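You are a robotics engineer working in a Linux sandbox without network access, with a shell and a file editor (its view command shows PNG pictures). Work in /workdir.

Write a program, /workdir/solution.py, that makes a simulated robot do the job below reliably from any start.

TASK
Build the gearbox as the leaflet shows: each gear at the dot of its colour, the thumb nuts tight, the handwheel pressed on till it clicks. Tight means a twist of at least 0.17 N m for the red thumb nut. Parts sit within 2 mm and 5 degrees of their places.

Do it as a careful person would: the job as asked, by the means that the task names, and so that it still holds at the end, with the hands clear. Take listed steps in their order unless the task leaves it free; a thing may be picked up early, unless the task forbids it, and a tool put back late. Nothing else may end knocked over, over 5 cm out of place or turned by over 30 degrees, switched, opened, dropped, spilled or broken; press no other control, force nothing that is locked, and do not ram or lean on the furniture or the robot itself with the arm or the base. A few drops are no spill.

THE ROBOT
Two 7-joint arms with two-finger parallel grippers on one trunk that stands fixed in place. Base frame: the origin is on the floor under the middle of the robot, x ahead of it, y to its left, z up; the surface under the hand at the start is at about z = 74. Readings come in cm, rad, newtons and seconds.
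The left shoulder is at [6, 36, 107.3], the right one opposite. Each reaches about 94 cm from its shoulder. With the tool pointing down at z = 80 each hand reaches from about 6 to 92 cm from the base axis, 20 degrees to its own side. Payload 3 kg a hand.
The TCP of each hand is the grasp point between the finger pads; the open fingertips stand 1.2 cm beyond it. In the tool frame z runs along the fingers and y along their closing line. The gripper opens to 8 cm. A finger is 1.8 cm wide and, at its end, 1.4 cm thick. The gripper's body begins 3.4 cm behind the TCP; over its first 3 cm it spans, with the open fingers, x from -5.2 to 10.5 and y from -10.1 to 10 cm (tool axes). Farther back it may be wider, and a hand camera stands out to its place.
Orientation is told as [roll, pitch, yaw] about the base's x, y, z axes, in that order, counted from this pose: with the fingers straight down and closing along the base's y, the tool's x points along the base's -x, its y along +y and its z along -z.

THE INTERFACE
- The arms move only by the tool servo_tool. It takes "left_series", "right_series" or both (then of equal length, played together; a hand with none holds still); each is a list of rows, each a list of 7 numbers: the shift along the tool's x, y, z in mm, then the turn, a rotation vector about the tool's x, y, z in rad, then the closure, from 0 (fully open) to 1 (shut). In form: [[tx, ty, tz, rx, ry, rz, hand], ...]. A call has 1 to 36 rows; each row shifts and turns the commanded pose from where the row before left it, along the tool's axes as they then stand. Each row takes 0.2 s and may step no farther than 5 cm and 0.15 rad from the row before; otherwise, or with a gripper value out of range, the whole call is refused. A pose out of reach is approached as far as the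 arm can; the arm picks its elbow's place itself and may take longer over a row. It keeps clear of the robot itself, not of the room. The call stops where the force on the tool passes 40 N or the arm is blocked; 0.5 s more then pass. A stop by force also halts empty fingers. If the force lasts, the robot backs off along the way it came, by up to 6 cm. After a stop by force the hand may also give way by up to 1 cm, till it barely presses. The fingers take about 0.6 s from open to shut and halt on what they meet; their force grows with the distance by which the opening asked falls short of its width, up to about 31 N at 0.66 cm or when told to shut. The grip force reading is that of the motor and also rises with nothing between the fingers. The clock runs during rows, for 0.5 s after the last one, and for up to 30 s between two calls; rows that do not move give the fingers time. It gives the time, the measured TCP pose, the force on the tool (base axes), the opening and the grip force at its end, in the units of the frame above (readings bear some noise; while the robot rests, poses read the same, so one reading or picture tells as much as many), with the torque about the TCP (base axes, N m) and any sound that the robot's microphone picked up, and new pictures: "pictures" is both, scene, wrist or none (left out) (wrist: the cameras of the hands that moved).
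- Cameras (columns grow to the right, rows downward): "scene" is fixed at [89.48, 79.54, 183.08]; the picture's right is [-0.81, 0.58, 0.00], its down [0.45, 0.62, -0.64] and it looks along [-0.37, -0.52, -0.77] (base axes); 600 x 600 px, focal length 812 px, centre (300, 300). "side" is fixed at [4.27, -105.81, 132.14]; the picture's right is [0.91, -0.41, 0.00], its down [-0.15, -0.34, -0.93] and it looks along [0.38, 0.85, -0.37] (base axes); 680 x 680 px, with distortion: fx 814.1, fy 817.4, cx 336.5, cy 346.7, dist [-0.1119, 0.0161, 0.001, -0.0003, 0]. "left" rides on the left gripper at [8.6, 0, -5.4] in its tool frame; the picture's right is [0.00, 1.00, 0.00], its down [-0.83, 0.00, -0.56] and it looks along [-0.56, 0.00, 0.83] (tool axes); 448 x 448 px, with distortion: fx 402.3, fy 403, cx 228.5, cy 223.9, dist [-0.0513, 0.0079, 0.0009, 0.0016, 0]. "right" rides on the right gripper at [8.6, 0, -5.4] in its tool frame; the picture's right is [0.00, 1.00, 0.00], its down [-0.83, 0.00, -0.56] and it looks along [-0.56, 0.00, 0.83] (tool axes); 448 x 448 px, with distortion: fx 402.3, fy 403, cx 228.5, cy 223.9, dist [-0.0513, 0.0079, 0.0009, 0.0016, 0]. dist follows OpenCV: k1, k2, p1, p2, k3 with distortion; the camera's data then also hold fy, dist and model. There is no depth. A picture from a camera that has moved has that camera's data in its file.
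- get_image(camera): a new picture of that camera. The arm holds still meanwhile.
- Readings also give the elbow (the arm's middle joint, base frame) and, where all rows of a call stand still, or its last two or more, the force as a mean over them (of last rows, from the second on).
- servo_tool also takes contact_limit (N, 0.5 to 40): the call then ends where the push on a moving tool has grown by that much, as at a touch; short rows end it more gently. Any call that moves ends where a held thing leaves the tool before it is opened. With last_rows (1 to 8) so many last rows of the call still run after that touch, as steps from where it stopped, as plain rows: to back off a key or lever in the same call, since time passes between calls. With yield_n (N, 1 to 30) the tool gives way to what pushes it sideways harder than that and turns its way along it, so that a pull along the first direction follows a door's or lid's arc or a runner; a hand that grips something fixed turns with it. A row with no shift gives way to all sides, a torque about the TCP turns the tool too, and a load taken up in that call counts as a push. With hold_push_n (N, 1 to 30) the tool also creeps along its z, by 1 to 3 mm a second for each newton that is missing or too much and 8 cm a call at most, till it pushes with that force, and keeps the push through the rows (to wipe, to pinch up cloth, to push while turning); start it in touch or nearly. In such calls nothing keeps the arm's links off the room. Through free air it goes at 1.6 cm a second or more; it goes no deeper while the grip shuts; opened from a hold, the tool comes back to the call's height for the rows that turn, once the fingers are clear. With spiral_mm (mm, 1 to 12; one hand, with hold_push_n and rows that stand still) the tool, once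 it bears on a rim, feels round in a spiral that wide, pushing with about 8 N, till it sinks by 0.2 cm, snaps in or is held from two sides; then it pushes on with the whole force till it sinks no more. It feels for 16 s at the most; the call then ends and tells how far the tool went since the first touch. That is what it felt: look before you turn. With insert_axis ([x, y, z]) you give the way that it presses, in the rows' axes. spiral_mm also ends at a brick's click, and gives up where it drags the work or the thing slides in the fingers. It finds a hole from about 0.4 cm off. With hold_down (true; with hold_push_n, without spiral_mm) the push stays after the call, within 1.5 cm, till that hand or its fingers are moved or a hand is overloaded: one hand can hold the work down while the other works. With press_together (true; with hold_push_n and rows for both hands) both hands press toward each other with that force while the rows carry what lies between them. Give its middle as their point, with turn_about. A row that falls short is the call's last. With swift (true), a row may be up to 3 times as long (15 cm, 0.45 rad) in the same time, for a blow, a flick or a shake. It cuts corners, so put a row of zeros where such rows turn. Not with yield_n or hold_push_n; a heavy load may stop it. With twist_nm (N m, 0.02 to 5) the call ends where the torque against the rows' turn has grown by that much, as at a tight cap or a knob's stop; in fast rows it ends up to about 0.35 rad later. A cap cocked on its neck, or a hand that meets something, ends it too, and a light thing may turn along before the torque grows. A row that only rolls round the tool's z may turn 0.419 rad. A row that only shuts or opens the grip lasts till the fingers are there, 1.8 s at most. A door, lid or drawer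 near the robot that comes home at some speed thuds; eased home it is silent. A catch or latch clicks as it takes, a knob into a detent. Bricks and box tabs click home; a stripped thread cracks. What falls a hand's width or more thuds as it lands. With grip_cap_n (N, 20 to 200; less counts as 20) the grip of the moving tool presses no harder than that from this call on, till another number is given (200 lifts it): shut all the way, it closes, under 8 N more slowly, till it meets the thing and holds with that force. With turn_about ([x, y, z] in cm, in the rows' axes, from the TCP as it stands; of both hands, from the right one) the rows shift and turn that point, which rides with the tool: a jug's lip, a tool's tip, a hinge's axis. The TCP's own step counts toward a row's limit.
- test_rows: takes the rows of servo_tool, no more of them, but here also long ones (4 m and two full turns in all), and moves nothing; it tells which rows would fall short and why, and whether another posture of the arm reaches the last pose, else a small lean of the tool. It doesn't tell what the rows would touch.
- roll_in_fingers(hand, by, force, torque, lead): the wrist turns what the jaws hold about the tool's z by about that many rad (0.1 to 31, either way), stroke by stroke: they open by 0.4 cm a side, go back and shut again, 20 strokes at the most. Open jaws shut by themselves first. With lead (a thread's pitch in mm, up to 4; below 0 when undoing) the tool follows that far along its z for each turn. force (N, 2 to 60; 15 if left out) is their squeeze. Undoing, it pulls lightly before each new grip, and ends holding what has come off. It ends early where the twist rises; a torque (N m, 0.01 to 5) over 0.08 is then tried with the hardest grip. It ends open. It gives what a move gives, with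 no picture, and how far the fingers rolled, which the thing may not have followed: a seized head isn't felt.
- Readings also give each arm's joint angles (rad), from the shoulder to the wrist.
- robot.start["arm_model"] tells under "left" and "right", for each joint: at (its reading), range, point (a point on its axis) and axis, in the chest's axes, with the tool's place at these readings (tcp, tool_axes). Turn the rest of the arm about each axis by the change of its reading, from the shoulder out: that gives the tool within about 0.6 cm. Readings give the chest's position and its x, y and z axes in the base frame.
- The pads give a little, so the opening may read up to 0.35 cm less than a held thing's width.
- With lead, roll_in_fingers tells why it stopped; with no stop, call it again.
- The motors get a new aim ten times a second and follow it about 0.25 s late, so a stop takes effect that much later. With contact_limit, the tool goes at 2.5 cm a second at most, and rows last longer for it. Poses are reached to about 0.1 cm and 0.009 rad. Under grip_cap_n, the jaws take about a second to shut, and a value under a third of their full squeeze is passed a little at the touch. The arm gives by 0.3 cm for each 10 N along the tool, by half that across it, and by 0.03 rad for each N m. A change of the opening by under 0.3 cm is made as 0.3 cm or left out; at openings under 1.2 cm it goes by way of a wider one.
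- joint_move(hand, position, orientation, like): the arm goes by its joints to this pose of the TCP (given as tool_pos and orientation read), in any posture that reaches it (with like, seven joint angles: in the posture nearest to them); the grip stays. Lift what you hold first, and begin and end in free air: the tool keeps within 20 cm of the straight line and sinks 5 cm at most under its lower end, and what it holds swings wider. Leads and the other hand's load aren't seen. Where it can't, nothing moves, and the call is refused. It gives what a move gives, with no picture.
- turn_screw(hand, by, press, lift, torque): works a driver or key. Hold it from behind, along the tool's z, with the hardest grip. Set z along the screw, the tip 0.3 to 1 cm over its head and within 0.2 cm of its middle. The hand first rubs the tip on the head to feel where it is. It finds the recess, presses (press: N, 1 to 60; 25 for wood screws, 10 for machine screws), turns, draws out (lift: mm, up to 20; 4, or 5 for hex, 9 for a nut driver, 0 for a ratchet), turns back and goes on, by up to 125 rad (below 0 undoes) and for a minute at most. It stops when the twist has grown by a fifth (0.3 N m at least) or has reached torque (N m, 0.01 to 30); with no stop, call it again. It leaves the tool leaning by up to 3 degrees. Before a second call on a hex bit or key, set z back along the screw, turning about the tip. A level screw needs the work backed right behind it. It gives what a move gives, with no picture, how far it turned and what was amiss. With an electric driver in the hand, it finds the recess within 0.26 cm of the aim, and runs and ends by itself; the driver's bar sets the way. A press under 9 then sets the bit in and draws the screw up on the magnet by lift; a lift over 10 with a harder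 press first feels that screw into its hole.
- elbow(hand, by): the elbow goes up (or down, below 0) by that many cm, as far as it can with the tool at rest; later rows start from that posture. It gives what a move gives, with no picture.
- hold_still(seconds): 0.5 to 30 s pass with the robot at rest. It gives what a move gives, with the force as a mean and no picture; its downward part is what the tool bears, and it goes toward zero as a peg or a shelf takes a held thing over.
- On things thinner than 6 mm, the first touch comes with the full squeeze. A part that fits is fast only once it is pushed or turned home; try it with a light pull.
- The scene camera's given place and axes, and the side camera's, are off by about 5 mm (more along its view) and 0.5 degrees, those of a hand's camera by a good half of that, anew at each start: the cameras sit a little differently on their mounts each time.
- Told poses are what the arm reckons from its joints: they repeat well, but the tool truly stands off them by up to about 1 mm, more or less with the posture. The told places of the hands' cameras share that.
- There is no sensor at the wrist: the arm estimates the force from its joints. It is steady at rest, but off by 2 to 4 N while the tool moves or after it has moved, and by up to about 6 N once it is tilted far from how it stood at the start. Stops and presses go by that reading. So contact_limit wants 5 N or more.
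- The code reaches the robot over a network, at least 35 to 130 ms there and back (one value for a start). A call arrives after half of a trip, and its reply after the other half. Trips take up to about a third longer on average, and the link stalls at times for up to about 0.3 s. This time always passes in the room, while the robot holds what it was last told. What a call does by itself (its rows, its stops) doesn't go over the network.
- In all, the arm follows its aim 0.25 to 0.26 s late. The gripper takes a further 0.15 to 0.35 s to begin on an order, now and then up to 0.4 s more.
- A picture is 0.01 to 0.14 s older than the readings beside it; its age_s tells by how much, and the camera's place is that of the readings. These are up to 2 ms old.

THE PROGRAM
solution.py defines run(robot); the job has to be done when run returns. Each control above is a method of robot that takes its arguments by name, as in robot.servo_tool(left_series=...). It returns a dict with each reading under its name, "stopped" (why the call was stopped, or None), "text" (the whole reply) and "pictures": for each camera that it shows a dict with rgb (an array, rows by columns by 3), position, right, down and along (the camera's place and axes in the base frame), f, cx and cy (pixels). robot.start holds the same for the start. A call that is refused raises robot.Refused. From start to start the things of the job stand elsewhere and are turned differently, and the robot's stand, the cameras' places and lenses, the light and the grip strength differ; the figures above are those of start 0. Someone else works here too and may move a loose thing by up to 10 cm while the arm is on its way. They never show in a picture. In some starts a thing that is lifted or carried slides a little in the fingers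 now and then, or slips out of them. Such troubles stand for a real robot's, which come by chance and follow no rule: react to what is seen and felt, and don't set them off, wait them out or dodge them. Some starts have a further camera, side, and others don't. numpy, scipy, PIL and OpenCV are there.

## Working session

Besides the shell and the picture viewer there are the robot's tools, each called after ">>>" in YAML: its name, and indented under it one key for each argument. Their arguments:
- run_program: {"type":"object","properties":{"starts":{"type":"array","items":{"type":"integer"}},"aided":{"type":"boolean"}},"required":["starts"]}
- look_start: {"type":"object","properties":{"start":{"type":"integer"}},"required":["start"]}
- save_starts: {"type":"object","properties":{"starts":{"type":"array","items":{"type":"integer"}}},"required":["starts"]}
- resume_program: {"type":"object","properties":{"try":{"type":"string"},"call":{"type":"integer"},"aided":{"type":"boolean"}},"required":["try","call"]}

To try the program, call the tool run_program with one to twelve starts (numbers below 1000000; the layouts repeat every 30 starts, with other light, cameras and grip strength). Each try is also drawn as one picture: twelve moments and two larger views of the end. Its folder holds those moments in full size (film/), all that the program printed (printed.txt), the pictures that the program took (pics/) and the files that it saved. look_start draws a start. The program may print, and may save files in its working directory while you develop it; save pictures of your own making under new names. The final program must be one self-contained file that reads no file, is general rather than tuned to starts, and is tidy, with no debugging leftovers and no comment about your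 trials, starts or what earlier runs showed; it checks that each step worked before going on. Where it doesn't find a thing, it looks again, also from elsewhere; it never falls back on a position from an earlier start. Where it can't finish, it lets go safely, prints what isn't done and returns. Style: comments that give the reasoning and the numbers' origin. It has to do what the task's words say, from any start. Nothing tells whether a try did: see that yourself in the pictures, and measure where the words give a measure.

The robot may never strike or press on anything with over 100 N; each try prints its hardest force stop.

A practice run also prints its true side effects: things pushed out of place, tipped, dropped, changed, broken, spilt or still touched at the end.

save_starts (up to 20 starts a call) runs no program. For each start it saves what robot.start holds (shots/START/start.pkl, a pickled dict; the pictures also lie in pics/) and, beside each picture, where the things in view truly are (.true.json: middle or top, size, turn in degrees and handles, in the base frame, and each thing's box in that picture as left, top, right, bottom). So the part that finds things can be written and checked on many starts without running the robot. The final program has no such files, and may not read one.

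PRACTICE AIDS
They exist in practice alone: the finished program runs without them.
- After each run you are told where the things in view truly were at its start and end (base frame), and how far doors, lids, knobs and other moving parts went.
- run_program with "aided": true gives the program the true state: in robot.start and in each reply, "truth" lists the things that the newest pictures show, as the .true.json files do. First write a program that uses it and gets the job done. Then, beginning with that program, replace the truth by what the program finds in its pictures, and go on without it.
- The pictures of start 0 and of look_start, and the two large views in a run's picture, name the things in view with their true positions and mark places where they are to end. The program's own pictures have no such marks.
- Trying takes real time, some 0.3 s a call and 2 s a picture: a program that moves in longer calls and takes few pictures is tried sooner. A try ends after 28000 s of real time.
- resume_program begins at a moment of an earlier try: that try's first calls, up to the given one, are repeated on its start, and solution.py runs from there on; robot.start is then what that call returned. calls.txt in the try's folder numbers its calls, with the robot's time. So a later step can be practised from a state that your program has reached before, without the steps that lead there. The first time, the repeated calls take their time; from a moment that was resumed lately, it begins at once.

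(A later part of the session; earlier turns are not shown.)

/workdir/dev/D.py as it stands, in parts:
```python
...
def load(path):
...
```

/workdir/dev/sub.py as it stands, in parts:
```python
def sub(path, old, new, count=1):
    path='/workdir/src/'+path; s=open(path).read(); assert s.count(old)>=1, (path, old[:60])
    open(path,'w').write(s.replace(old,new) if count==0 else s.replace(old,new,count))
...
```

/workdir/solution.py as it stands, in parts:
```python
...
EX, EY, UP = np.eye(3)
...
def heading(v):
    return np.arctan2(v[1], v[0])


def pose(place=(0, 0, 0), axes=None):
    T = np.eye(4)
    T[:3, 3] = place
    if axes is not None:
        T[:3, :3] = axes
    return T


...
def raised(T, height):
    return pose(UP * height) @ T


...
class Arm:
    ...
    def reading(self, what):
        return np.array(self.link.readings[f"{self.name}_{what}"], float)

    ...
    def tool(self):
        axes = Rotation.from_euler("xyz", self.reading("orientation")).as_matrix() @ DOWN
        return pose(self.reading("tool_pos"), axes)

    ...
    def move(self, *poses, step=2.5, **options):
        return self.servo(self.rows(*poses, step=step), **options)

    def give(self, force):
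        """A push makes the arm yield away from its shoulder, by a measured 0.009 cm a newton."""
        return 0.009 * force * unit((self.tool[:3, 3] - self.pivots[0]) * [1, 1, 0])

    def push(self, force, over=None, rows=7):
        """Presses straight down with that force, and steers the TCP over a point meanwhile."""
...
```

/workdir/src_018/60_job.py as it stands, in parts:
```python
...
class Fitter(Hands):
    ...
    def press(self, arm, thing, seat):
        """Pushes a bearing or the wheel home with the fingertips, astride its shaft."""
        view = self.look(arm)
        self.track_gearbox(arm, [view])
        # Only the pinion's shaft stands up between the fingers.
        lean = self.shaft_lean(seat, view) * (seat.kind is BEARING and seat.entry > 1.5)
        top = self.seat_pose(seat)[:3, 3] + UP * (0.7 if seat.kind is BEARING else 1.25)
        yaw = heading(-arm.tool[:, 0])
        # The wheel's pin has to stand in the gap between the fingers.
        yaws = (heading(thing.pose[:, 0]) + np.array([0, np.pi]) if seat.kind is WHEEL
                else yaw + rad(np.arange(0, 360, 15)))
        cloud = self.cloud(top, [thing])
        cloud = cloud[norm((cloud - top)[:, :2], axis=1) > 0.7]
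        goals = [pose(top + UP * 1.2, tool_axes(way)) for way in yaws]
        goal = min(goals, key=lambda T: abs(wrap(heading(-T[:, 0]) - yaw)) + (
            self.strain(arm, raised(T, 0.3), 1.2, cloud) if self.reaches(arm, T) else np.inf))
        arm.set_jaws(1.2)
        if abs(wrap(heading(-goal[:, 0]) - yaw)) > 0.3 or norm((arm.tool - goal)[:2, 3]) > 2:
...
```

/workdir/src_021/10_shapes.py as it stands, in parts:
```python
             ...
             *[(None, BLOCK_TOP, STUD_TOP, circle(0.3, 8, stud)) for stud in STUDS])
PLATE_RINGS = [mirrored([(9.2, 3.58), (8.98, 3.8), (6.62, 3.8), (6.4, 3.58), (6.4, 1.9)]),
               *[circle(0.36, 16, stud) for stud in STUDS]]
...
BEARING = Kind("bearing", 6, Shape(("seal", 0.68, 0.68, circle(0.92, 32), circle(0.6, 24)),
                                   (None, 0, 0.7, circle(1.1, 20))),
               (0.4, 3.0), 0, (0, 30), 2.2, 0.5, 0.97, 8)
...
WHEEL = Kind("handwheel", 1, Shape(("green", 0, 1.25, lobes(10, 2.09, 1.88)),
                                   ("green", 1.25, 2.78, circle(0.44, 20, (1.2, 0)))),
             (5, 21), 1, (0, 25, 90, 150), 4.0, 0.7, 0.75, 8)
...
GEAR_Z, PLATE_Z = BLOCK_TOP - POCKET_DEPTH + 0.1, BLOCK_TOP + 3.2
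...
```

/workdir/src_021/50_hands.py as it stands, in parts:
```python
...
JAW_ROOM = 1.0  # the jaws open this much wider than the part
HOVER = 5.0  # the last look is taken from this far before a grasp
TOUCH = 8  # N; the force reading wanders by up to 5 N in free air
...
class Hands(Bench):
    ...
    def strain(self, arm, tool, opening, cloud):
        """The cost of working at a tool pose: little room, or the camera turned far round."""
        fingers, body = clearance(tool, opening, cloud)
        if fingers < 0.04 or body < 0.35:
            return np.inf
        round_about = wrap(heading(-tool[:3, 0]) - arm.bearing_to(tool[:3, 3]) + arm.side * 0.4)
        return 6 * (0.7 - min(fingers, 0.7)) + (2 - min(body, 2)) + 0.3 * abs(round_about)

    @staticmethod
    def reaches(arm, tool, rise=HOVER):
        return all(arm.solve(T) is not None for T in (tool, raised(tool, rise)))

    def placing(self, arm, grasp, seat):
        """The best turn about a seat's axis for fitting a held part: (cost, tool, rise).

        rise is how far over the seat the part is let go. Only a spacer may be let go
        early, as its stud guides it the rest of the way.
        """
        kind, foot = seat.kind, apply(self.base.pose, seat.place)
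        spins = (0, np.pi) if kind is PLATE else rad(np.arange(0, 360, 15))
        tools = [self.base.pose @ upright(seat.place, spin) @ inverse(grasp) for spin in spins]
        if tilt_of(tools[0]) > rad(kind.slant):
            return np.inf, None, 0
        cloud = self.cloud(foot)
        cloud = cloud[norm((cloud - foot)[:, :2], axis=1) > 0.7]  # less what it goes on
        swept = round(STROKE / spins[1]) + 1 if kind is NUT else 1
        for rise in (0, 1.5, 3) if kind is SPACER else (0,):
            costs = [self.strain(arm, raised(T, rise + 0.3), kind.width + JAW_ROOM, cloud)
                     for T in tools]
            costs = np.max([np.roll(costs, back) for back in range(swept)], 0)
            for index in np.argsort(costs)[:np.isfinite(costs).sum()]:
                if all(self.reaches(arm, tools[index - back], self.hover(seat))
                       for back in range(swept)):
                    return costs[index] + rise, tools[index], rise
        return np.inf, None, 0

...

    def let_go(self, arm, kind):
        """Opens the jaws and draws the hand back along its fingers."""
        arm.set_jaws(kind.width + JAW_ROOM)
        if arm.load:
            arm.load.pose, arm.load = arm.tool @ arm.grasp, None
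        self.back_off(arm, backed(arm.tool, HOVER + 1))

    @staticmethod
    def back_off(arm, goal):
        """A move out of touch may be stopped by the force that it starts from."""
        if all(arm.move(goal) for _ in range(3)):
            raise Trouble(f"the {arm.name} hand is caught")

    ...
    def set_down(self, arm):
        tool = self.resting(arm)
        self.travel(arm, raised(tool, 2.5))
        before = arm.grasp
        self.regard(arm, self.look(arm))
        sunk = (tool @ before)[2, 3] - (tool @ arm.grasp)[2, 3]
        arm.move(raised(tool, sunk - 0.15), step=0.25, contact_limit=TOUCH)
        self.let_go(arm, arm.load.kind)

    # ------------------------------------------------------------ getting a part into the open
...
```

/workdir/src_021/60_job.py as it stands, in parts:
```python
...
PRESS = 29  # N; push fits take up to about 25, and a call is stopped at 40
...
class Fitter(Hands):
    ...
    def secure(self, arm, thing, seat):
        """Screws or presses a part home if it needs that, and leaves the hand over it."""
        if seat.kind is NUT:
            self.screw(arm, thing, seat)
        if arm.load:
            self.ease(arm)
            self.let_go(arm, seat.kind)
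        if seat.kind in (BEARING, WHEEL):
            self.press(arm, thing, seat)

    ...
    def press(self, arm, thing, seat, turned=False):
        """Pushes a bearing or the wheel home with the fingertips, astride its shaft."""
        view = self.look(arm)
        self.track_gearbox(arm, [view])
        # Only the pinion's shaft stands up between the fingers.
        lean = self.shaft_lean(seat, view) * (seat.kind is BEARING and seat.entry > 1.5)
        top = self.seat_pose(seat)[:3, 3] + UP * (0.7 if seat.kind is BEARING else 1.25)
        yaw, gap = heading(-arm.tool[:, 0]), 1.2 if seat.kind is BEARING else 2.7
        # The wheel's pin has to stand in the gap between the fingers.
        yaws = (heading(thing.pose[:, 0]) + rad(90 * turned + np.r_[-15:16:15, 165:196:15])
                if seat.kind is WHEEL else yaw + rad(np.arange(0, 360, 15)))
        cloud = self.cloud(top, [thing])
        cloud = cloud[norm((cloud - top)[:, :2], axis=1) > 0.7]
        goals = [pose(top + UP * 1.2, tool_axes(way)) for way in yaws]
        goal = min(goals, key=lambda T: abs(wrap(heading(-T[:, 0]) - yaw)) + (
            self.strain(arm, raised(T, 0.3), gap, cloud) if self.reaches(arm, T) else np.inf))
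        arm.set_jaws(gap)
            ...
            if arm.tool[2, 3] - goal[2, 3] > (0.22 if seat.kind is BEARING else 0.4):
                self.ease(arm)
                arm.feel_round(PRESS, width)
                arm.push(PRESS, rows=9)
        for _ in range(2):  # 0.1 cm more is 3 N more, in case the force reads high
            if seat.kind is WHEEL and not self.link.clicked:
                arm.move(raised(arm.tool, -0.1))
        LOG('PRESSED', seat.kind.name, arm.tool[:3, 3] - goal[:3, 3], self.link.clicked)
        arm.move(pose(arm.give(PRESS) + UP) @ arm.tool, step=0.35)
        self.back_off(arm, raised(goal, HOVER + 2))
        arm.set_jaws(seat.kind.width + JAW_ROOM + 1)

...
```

```bash
cd /workdir; cat dev/x8.py; cat src/25_find.py
```

```text
def run(robot):
    b=RESTORE(Fitter,robot,'/workdir/runs/021_start19/state_0.pkl'); arm=b.arms[0]
    top=b.seat_pose(SEATS[0])[:3,3]+UP*0.7
    res={}
    def EASE():
        arm.push(3,rows=5); return b.link.readings['stopped'] or arm.move(raised(arm.tool,4.8),step=4.9)
    def G(): return arm.move(raised(arm.tool,4.8),step=4.9)
    def S(): return arm.move(raised(arm.tool,7),step=8,swift=True)
    variants=dict(EASE=(EASE,1.2,True),EASEnocomp=(EASE,1.2,False),Gnocomp=(G,1.2,False),S=(S,1.2,True),Snocomp=(S,1.2,False),EASEshut=(EASE,0,True))
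    give=Arm.give
    for rep in range(14):
        for name,(f,gap,comp) in variants.items():
            Arm.give=give if comp else (lambda s,F:np.zeros(3))
            goal=pose(top+UP*1.2,tool_axes(-1.6+0.15*rep))
            if name in('EASE','EASEshut'): arm.set_jaws(gap); b.travel(arm,raised(goal,HOVER))
            arm.move(raised(goal,0.6)); b.touch_down(arm,goal)
            arm.push(PRESS,rows=9); p=arm.tool[:3,3]-goal[:3,3]; s0=b.link.readings['stopped']
            s=f(); m=s and s.split('limit at ')[-1][:2]
            res.setdefault(name,[]).append((m or '-')+('!' if s0 else '')); LOG('RES',name,p,s0,m,arm.tool[:3,3]-goal[:3,3])
            if s: b.back_off(arm,raised(goal,HOVER))
        arm.set_jaws(4); b.track_gearbox(arm,[b.look(arm)]); top=b.seat_pose(SEATS[0])[:3,3]+UP*0.7
    for k,v in res.items(): print(k,*v)

# ---------------------------------------------------------------- finding things

FREE = [0.6, 0.6, 0.6, 0.2, 0.2, 0.3]  # spreads for fit(): any way,
LEVEL = [0.6, 0.6, 0.6, 0, 0, 0.3]  # and staying upright
LIKELY = 0.58  # real parts have a likeness of 0.7 to 0.95, look-alikes of 0.5 at most


def showing(views, point, most=4):
    """The nearest views that have a point well inside the picture."""
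    around = np.array([[0, 0], [14, 0], [-14, 0], [0, 14], [0, -14]])
    views = [view for view in views if view.sees(view.project(point) + around).all()]
    return sorted(views, key=lambda view: norm(view.camera[:3, 3] - point))[:most]


def spots_of(view, colour, area, height):
    """Centre pixels of the patches that would have that area (cm2) at that height."""
    _, areas, centres = view.patches(colour)
    for size, centre in zip(areas[1:], centres[1:]):
        if size > 12:
            local = apply(inverse(view.camera), view.hit(centre, height))
            if area[0] < size * local[2] ** 3 / norm(local) / view.focal.prod() < area[1]:
                yield centre


def find_base(views):
    """The base's pose from its three dots in a row, or None."""
    best, height = (None, 0), BENCH_Z + BLOCK_TOP
    for view in views:
        dots = [[view.hit(p, height) for p in spots_of(view, colour, (0.2, 1.3), height)]
                for colour in POCKETS]
        for blue, yellow, orange in product(*dots):
            if abs(norm(orange - blue) - 7.7) < 0.7 and norm(blue + orange - 2 * yellow) < 0.6:
                T = upright(yellow, heading(orange - blue)) @ pose([0, -3.6, -BLOCK_TOP])
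                near = showing(views, yellow)
                T = fit(DOTS, T, near, LEVEL, (8, 5, 3))
                best = max(best, (T, match(DOTS, T, near, 3) * len(near)), key=lambda b: b[1])
    return best[0]


def sightings(kind, views):
    """Points over the bench where rays to patches of a kind's colour and size cross."""
    rays = [(view.camera[:3, 3], view.ray(centre)) for view in views
            for centre in spots_of(view, kind.colour, kind.area, BENCH_Z + 2)]
    crossings = []
    for (a, u), (b, v) in combinations(rays, 2):
        if norm(a - b) > 3 and u @ v < 0.995:
            s, t = np.linalg.lstsq(np.c_[u, -v], b - a, rcond=None)[0]
            gap, point = norm(a + s * u - b - t * v), (a + s * u + b + t * v) / 2
            if gap < 0.5 + 0.25 * kind.shape.radius and -1 < point[2] - BENCH_Z < 9:
                crossings.append(point)
    while crossings:
        near = norm(np.array(crossings)[:, None] - crossings, axis=2) < 0.7 * kind.shape.radius
        group = near[near.sum(1).argmax()]
        yield np.median(np.array(crossings)[group], 0)
        crossings = [point for point, used in zip(crossings, group) if not used]


def polish(kind, T, views, spread=FREE):
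    """Fits a nearly right pose, trying each phase of the teeth or lobes."""
    pitch = 2 * np.pi / kind.order if kind.order > 2 else 0
    poses = [fit(kind.shape, T @ upright([0, 0, 0], pitch * share), views, spread, (4, 3, 2, 2))
             for share in ((0, 1 / 3, -1 / 3) if pitch else (0,))]
    return max(poses, key=lambda T: match(kind.shape, T, views))


def likeness(kind, T, views):
    return (overlap(kind.shape, T, views) + match(kind.shape, T, views, 1.5)) / 2


def recognise(kind, point, views):
    """The pose of a part whose middle is near point, however it lies, and its likeness."""
    shape, guesses = kind.shape, []
    spins = np.arange(0, 360 / kind.order, 18) if kind.order in (1, 2) else [0]
    for lean in kind.leans:
        ways = np.arange(0, 360, 45) if lean % 180 else [0]
        for way, spin in product(ways, spins[::4] if lean % 180 else spins):
            axes = turn(UP * rad(way)) @ turn(EY * rad(lean)) @ turn(UP * rad(spin))
            guesses.append(pose(point, axes) @ pose(-shape.middle))
    guesses.sort(key=lambda T: -overlap(shape, T, views[:2]))
    # Standing up and standing on its head look much alike, so both always get a full fit.
    plain = [next((T for T in guesses if T[2, 2] * sign > 0.99), None) for sign in (1, -1)]
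    tried = [T for T in plain if T is not None] + [T for T in guesses if abs(T[2, 2]) < 0.99][:4]
    reach = int(np.clip(3 * shape.radius, 8, 24))

    def spread(T):  # a bearing's thin ring says little about a slight lean
        return LEVEL if kind is BEARING and T[2, 2] > 0.99 else np.multiply(FREE, [2, 2, 2, 1, 1, 1])

    def merit(T):  # where outlines leave a doubt, it lies in a way that it can rest in
        odd = np.abs(lean_of(T) - rad(kind.leans)).min() > rad(20) and kind is not SPACER
        return likeness(kind, T, views) - 0.05 * (odd or kind is BEARING and T[2, 2] < 0.99)

    poses = [fit(shape, T, views, spread(T), (reach, reach, reach // 2, 4)) for T in tried]
    best = max((polish(kind, T, views, spread(T)) for T in sorted(poses, key=merit)[-2:]), key=merit)
    if kind is SPACER and best[2, 2] < 0:  # its two ends are alike
        best = best @ pose(2 * shape.middle, turn(EX * np.pi))
    if lean_of(best) < rad({PLATE: 2, BEARING: 8}.get(kind, 5)):
        best = fit(shape, straightened(best, shape.middle), views, LEVEL, (3, 2, 2))
    return best, likeness(kind, best, views)


def find_parts(kind, views, allowed, known=()):
    """Further parts of a kind at places that pass allowed(point), the likeliest first."""
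    scores = {}

    def new(point):
        return all(norm(point - other.middle) > 1.2 for other in [*known, *scores])

    for point in filter(allowed, sightings(kind, views)):
        near = showing(views, point, 3)
        if len(near) > 1 and new(point):
            T, score = recognise(kind, point, near)
            sunk = BENCH_Z - apply(T, kind.shape.cloud)[:, 2].min()  # far views tell height poorly
            thing = Thing(kind.shape, raised(T, max(sunk, 0)), kind)
            if score > LIKELY and new(thing.middle):
                scores[thing] = score
    return sorted(scores, key=scores.get, reverse=True)


def straightened(T, pivot):
    return nudged(T, np.r_[0, 0, 0, swing(T[:3, 2], UP)], pivot)


class Plan:
    """The views' colour masks laid over a level plane, nearer views counting more."""

    CELL = 0.25

    def __init__(self, views, height):
        self.corner = np.array([10, -80, height])
        self.points = self.corner + self.CELL * np.moveaxis(np.mgrid[:420, :640, :1], 0, -1)[:, :, 0]
        pixels = [view.project(self.points).astype(np.float32) for view in views]
        weights = [sample(view.clear, p) / norm(self.points - view.camera[:3, 3], axis=-1) ** 4
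                   for view, p in zip(views, pixels)]
        self.share = {colour: np.float32(sum(
            sample(view.mask(colour), p) * w for view, p, w in zip(views, pixels, weights))
            / (sum(weights) + 1e-12)) for colour in ("bench", "rack", "grey")}
        self.seen = sum(weights) > 0

    def cells(self, points):
        index = np.round((np.asarray(points) - self.corner)[..., :2] / self.CELL).astype(int)
        return tuple(np.moveaxis(np.clip(index, 0, np.array(self.points.shape[:2]) - 1), -1, 0))

    def search(self, layer, ring, yaws):
        """The pose at which a ring holds most of a layer and has least of it just outside."""
        half = int(norm(ring, axis=1).max() / self.CELL) + 6
        best = (-np.inf, None)
        for yaw in yaws:
            inside = np.zeros((2 * half + 1,) * 2, np.uint8)
            turned = ring @ turn(UP * yaw)[:2, :2].T / self.CELL + half
            cv2.fillPoly(inside, [np.round(turned[:, ::-1]).astype(np.int32)], 1)
            outside = cv2.dilate(inside, np.ones((11, 11))) - inside
            score = cv2.filter2D(layer, -1, inside / inside.sum() - outside / outside.sum(),
                                 borderType=cv2.BORDER_CONSTANT)
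            place = self.points[np.unravel_index(score.argmax(), score.shape)]
            best = max(best, (score.max(), upright([*place[:2], BENCH_Z], yaw)), key=lambda b: b[0])
        return best


def find_moved_base(views, old):
    """Where the base's grey outline is now; gears may hide its dots by then."""
    plan = Plan(views, BENCH_Z + 1)
    layer = plan.share["grey"] + 1 - plan.share["bench"] - plan.share["rack"]
    layer[norm((plan.points - old[:3, 3])[..., :2], axis=-1) > 26] = 0
    T = plan.search(layer, FLANGE, heading(old[:, 0]) + rad(np.arange(-45, 46, 3)))[1]
    return fit(BASE, T, showing(views, T[:3, 3]), [1, 1, 0, 0, 0, 0.1], (12, 8, 5, 3))


def find_racks(views):
    """The wooden racks that the parts came on; they are darker than the bench."""
    plan = Plan(views, BENCH_Z + RACK_TOP / 2)
    covered = plan.seen * np.clip(1 - sum(plan.share.values()), 0, 1)  # parts may hide a rack
    layer, yaws = plan.share["rack"] + 0.6 * covered, rad(np.arange(0, 180, 5))
    rings = {shape: shape.prisms["rack"][0][0][0, :, :2] for shape in RACKS}
    while rings:  # the best fit first, as a small rack also fits into a large one
        score, T, shape = max(((*plan.search(layer, ring, yaws), shape)
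                               for shape, ring in rings.items()), key=lambda found: found[0])
        if score < 0.36:  # the bench's far edges reach 0.35
            return
        T = fit(shape, T, showing(views, T[:3, 3]), [1, 1, 0, 0, 0, 0.1], (8, 5, 3, 2))
        local = apply(inverse(T), plan.points)
        layer[(np.abs(local[..., :2]) < rings.pop(shape).max(0) + 0.5).all(-1)] = 0
        yield Thing(shape, T)


def find_leaflet(views, base):
    """The leaflet, by its lower edge: a grey band 42 cm long with bench before it."""
    plan = Plan(views, BENCH_Z + 0.3)
    layer = cv2.morphologyEx(plan.share["grey"], cv2.MORPH_OPEN, np.ones((5, 5)))
    local = apply(inverse(base), plan.points)
    layer[(np.abs(local[..., :2]) < [11.5, 5.9]).all(-1) | (plan.points[..., 0] < base[0, 3])] = 0
    before = np.roll(plan.share["bench"], 6, axis=0)  # 1.5 cm nearer to the robot
    score, T = plan.search(layer * before, mirrored([(0.6, 21)]), rad(np.arange(-40, 41, 2)))
    if score < 0.25:
        return None
    T = T @ pose([-0.6, 0, 0]) @ LEAFLET_SLOPE
    T = fit(LEAFLET, T, showing(views, T[:3, 3]), [1, 1, 0, 0, 0, 0.03], (12, 8, 5, 3))
    return Thing(LEAFLET, T)
```

```bash
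cd /workdir; cat > /tmp/e.py <<'E'
exec(open('dev/sub.py').read())
sub('50_hands.py','''            costs = [self.strain(arm, raised(T, rise + 0.3), kind.width + JAW_ROOM, cloud)
                     for T in tools]
''','''            short = rise + (0.55 if kind is BEARING else 0.3)  # of its seat, when it is let go
            costs = [self.strain(arm, raised(T, short), kind.width + JAW_ROOM, cloud)
                     for T in tools]
''')
sub('50_hands.py','''    def let_go(self, arm, kind):
        """Opens the jaws and draws the hand back along its fingers."""
''','''    @staticmethod
    def ease(arm):
        """Takes a push off gently, so that the hand doesn't spring aside."""
        if arm.reading("wrist_force")[2] > 7:
            arm.push(3, rows=5)

    def let_go(self, arm, kind):
        """Opens the jaws and draws the hand back along its fingers."""
''')
sub('60_job.py','''    @staticmethod
    def ease(arm):
        """Takes a push off gently, so that the hand doesn't spring aside."""
        if arm.reading("wrist_force")[2] > 7:
            arm.push(3, rows=5)

''','')
sub('50_hands.py','''    def back_off(arm, goal):
        """A move out of touch may be stopped by the force that it starts from."""
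        if all(arm.move(goal) for _ in range(3)):
''','''    def back_off(arm, goal, step=2.5):
        """A move out of touch may be stopped by the force that it starts from."""
        if all(arm.move(goal, step=step) for _ in range(3)):
''')
sub('50_hands.py','''        arm.move(raised(tool, sunk - 0.15), step=0.25, contact_limit=TOUCH)
        self.let_go(arm, arm.load.kind)
''','''        self.touch_down(arm, raised(tool, sunk))
        self.ease(arm)
        self.let_go(arm, arm.load.kind)
''')
sub('60_job.py','''    @staticmethod
    def touch_down(arm, goal):
        """Goes down till something bears; slowly, as steel on steel makes a sharp knock."""
        arm.move(raised(goal, -0.2), step=0.25, contact_limit=TOUCH)

''','')
sub('50_hands.py','''    @staticmethod
    def ease(arm):
''','''    @staticmethod
    def touch_down(arm, goal):
        """Goes down till something bears; slowly, as steel on steel makes a sharp knock."""
        arm.move(raised(goal, -0.2), step=0.2, contact_limit=TOUCH)

    @staticmethod
    def ease(arm):
''')
sub('60_job.py','''        yaw, gap = heading(-arm.tool[:, 0]), 1.2 if seat.kind is BEARING else 2.7
''','''        yaw = heading(-arm.tool[:, 0])
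        gap = 2.7 if seat.kind is WHEEL else 1.2 * (seat.place[2] > PLATE_Z)
''')
sub('60_job.py','''        arm.move(pose(arm.give(PRESS) + UP) @ arm.tool, step=0.35)
        self.back_off(arm, raised(goal, HOVER + 2))
''','''        self.ease(arm)
        self.back_off(arm, raised(goal, HOVER + 2), 4.5)  # slow pads would catch and judder
''')
sub('60_job.py','''astride its shaft."""''','''astride any shaft."""''')
sub('10_shapes.py','''(9.2, 3.58), (8.98, 3.8), (6.62, 3.8), (6.4, 3.58)''','''(9.19, 3.56), (8.97, 3.78), (6.62, 3.78), (6.4, 3.56)''')
E
python /tmp/e.py; python dev/build.py dev/x_all.py; python -c "import ast;ast.parse(open('solution.py').read())"
```

```text
(no output)
```

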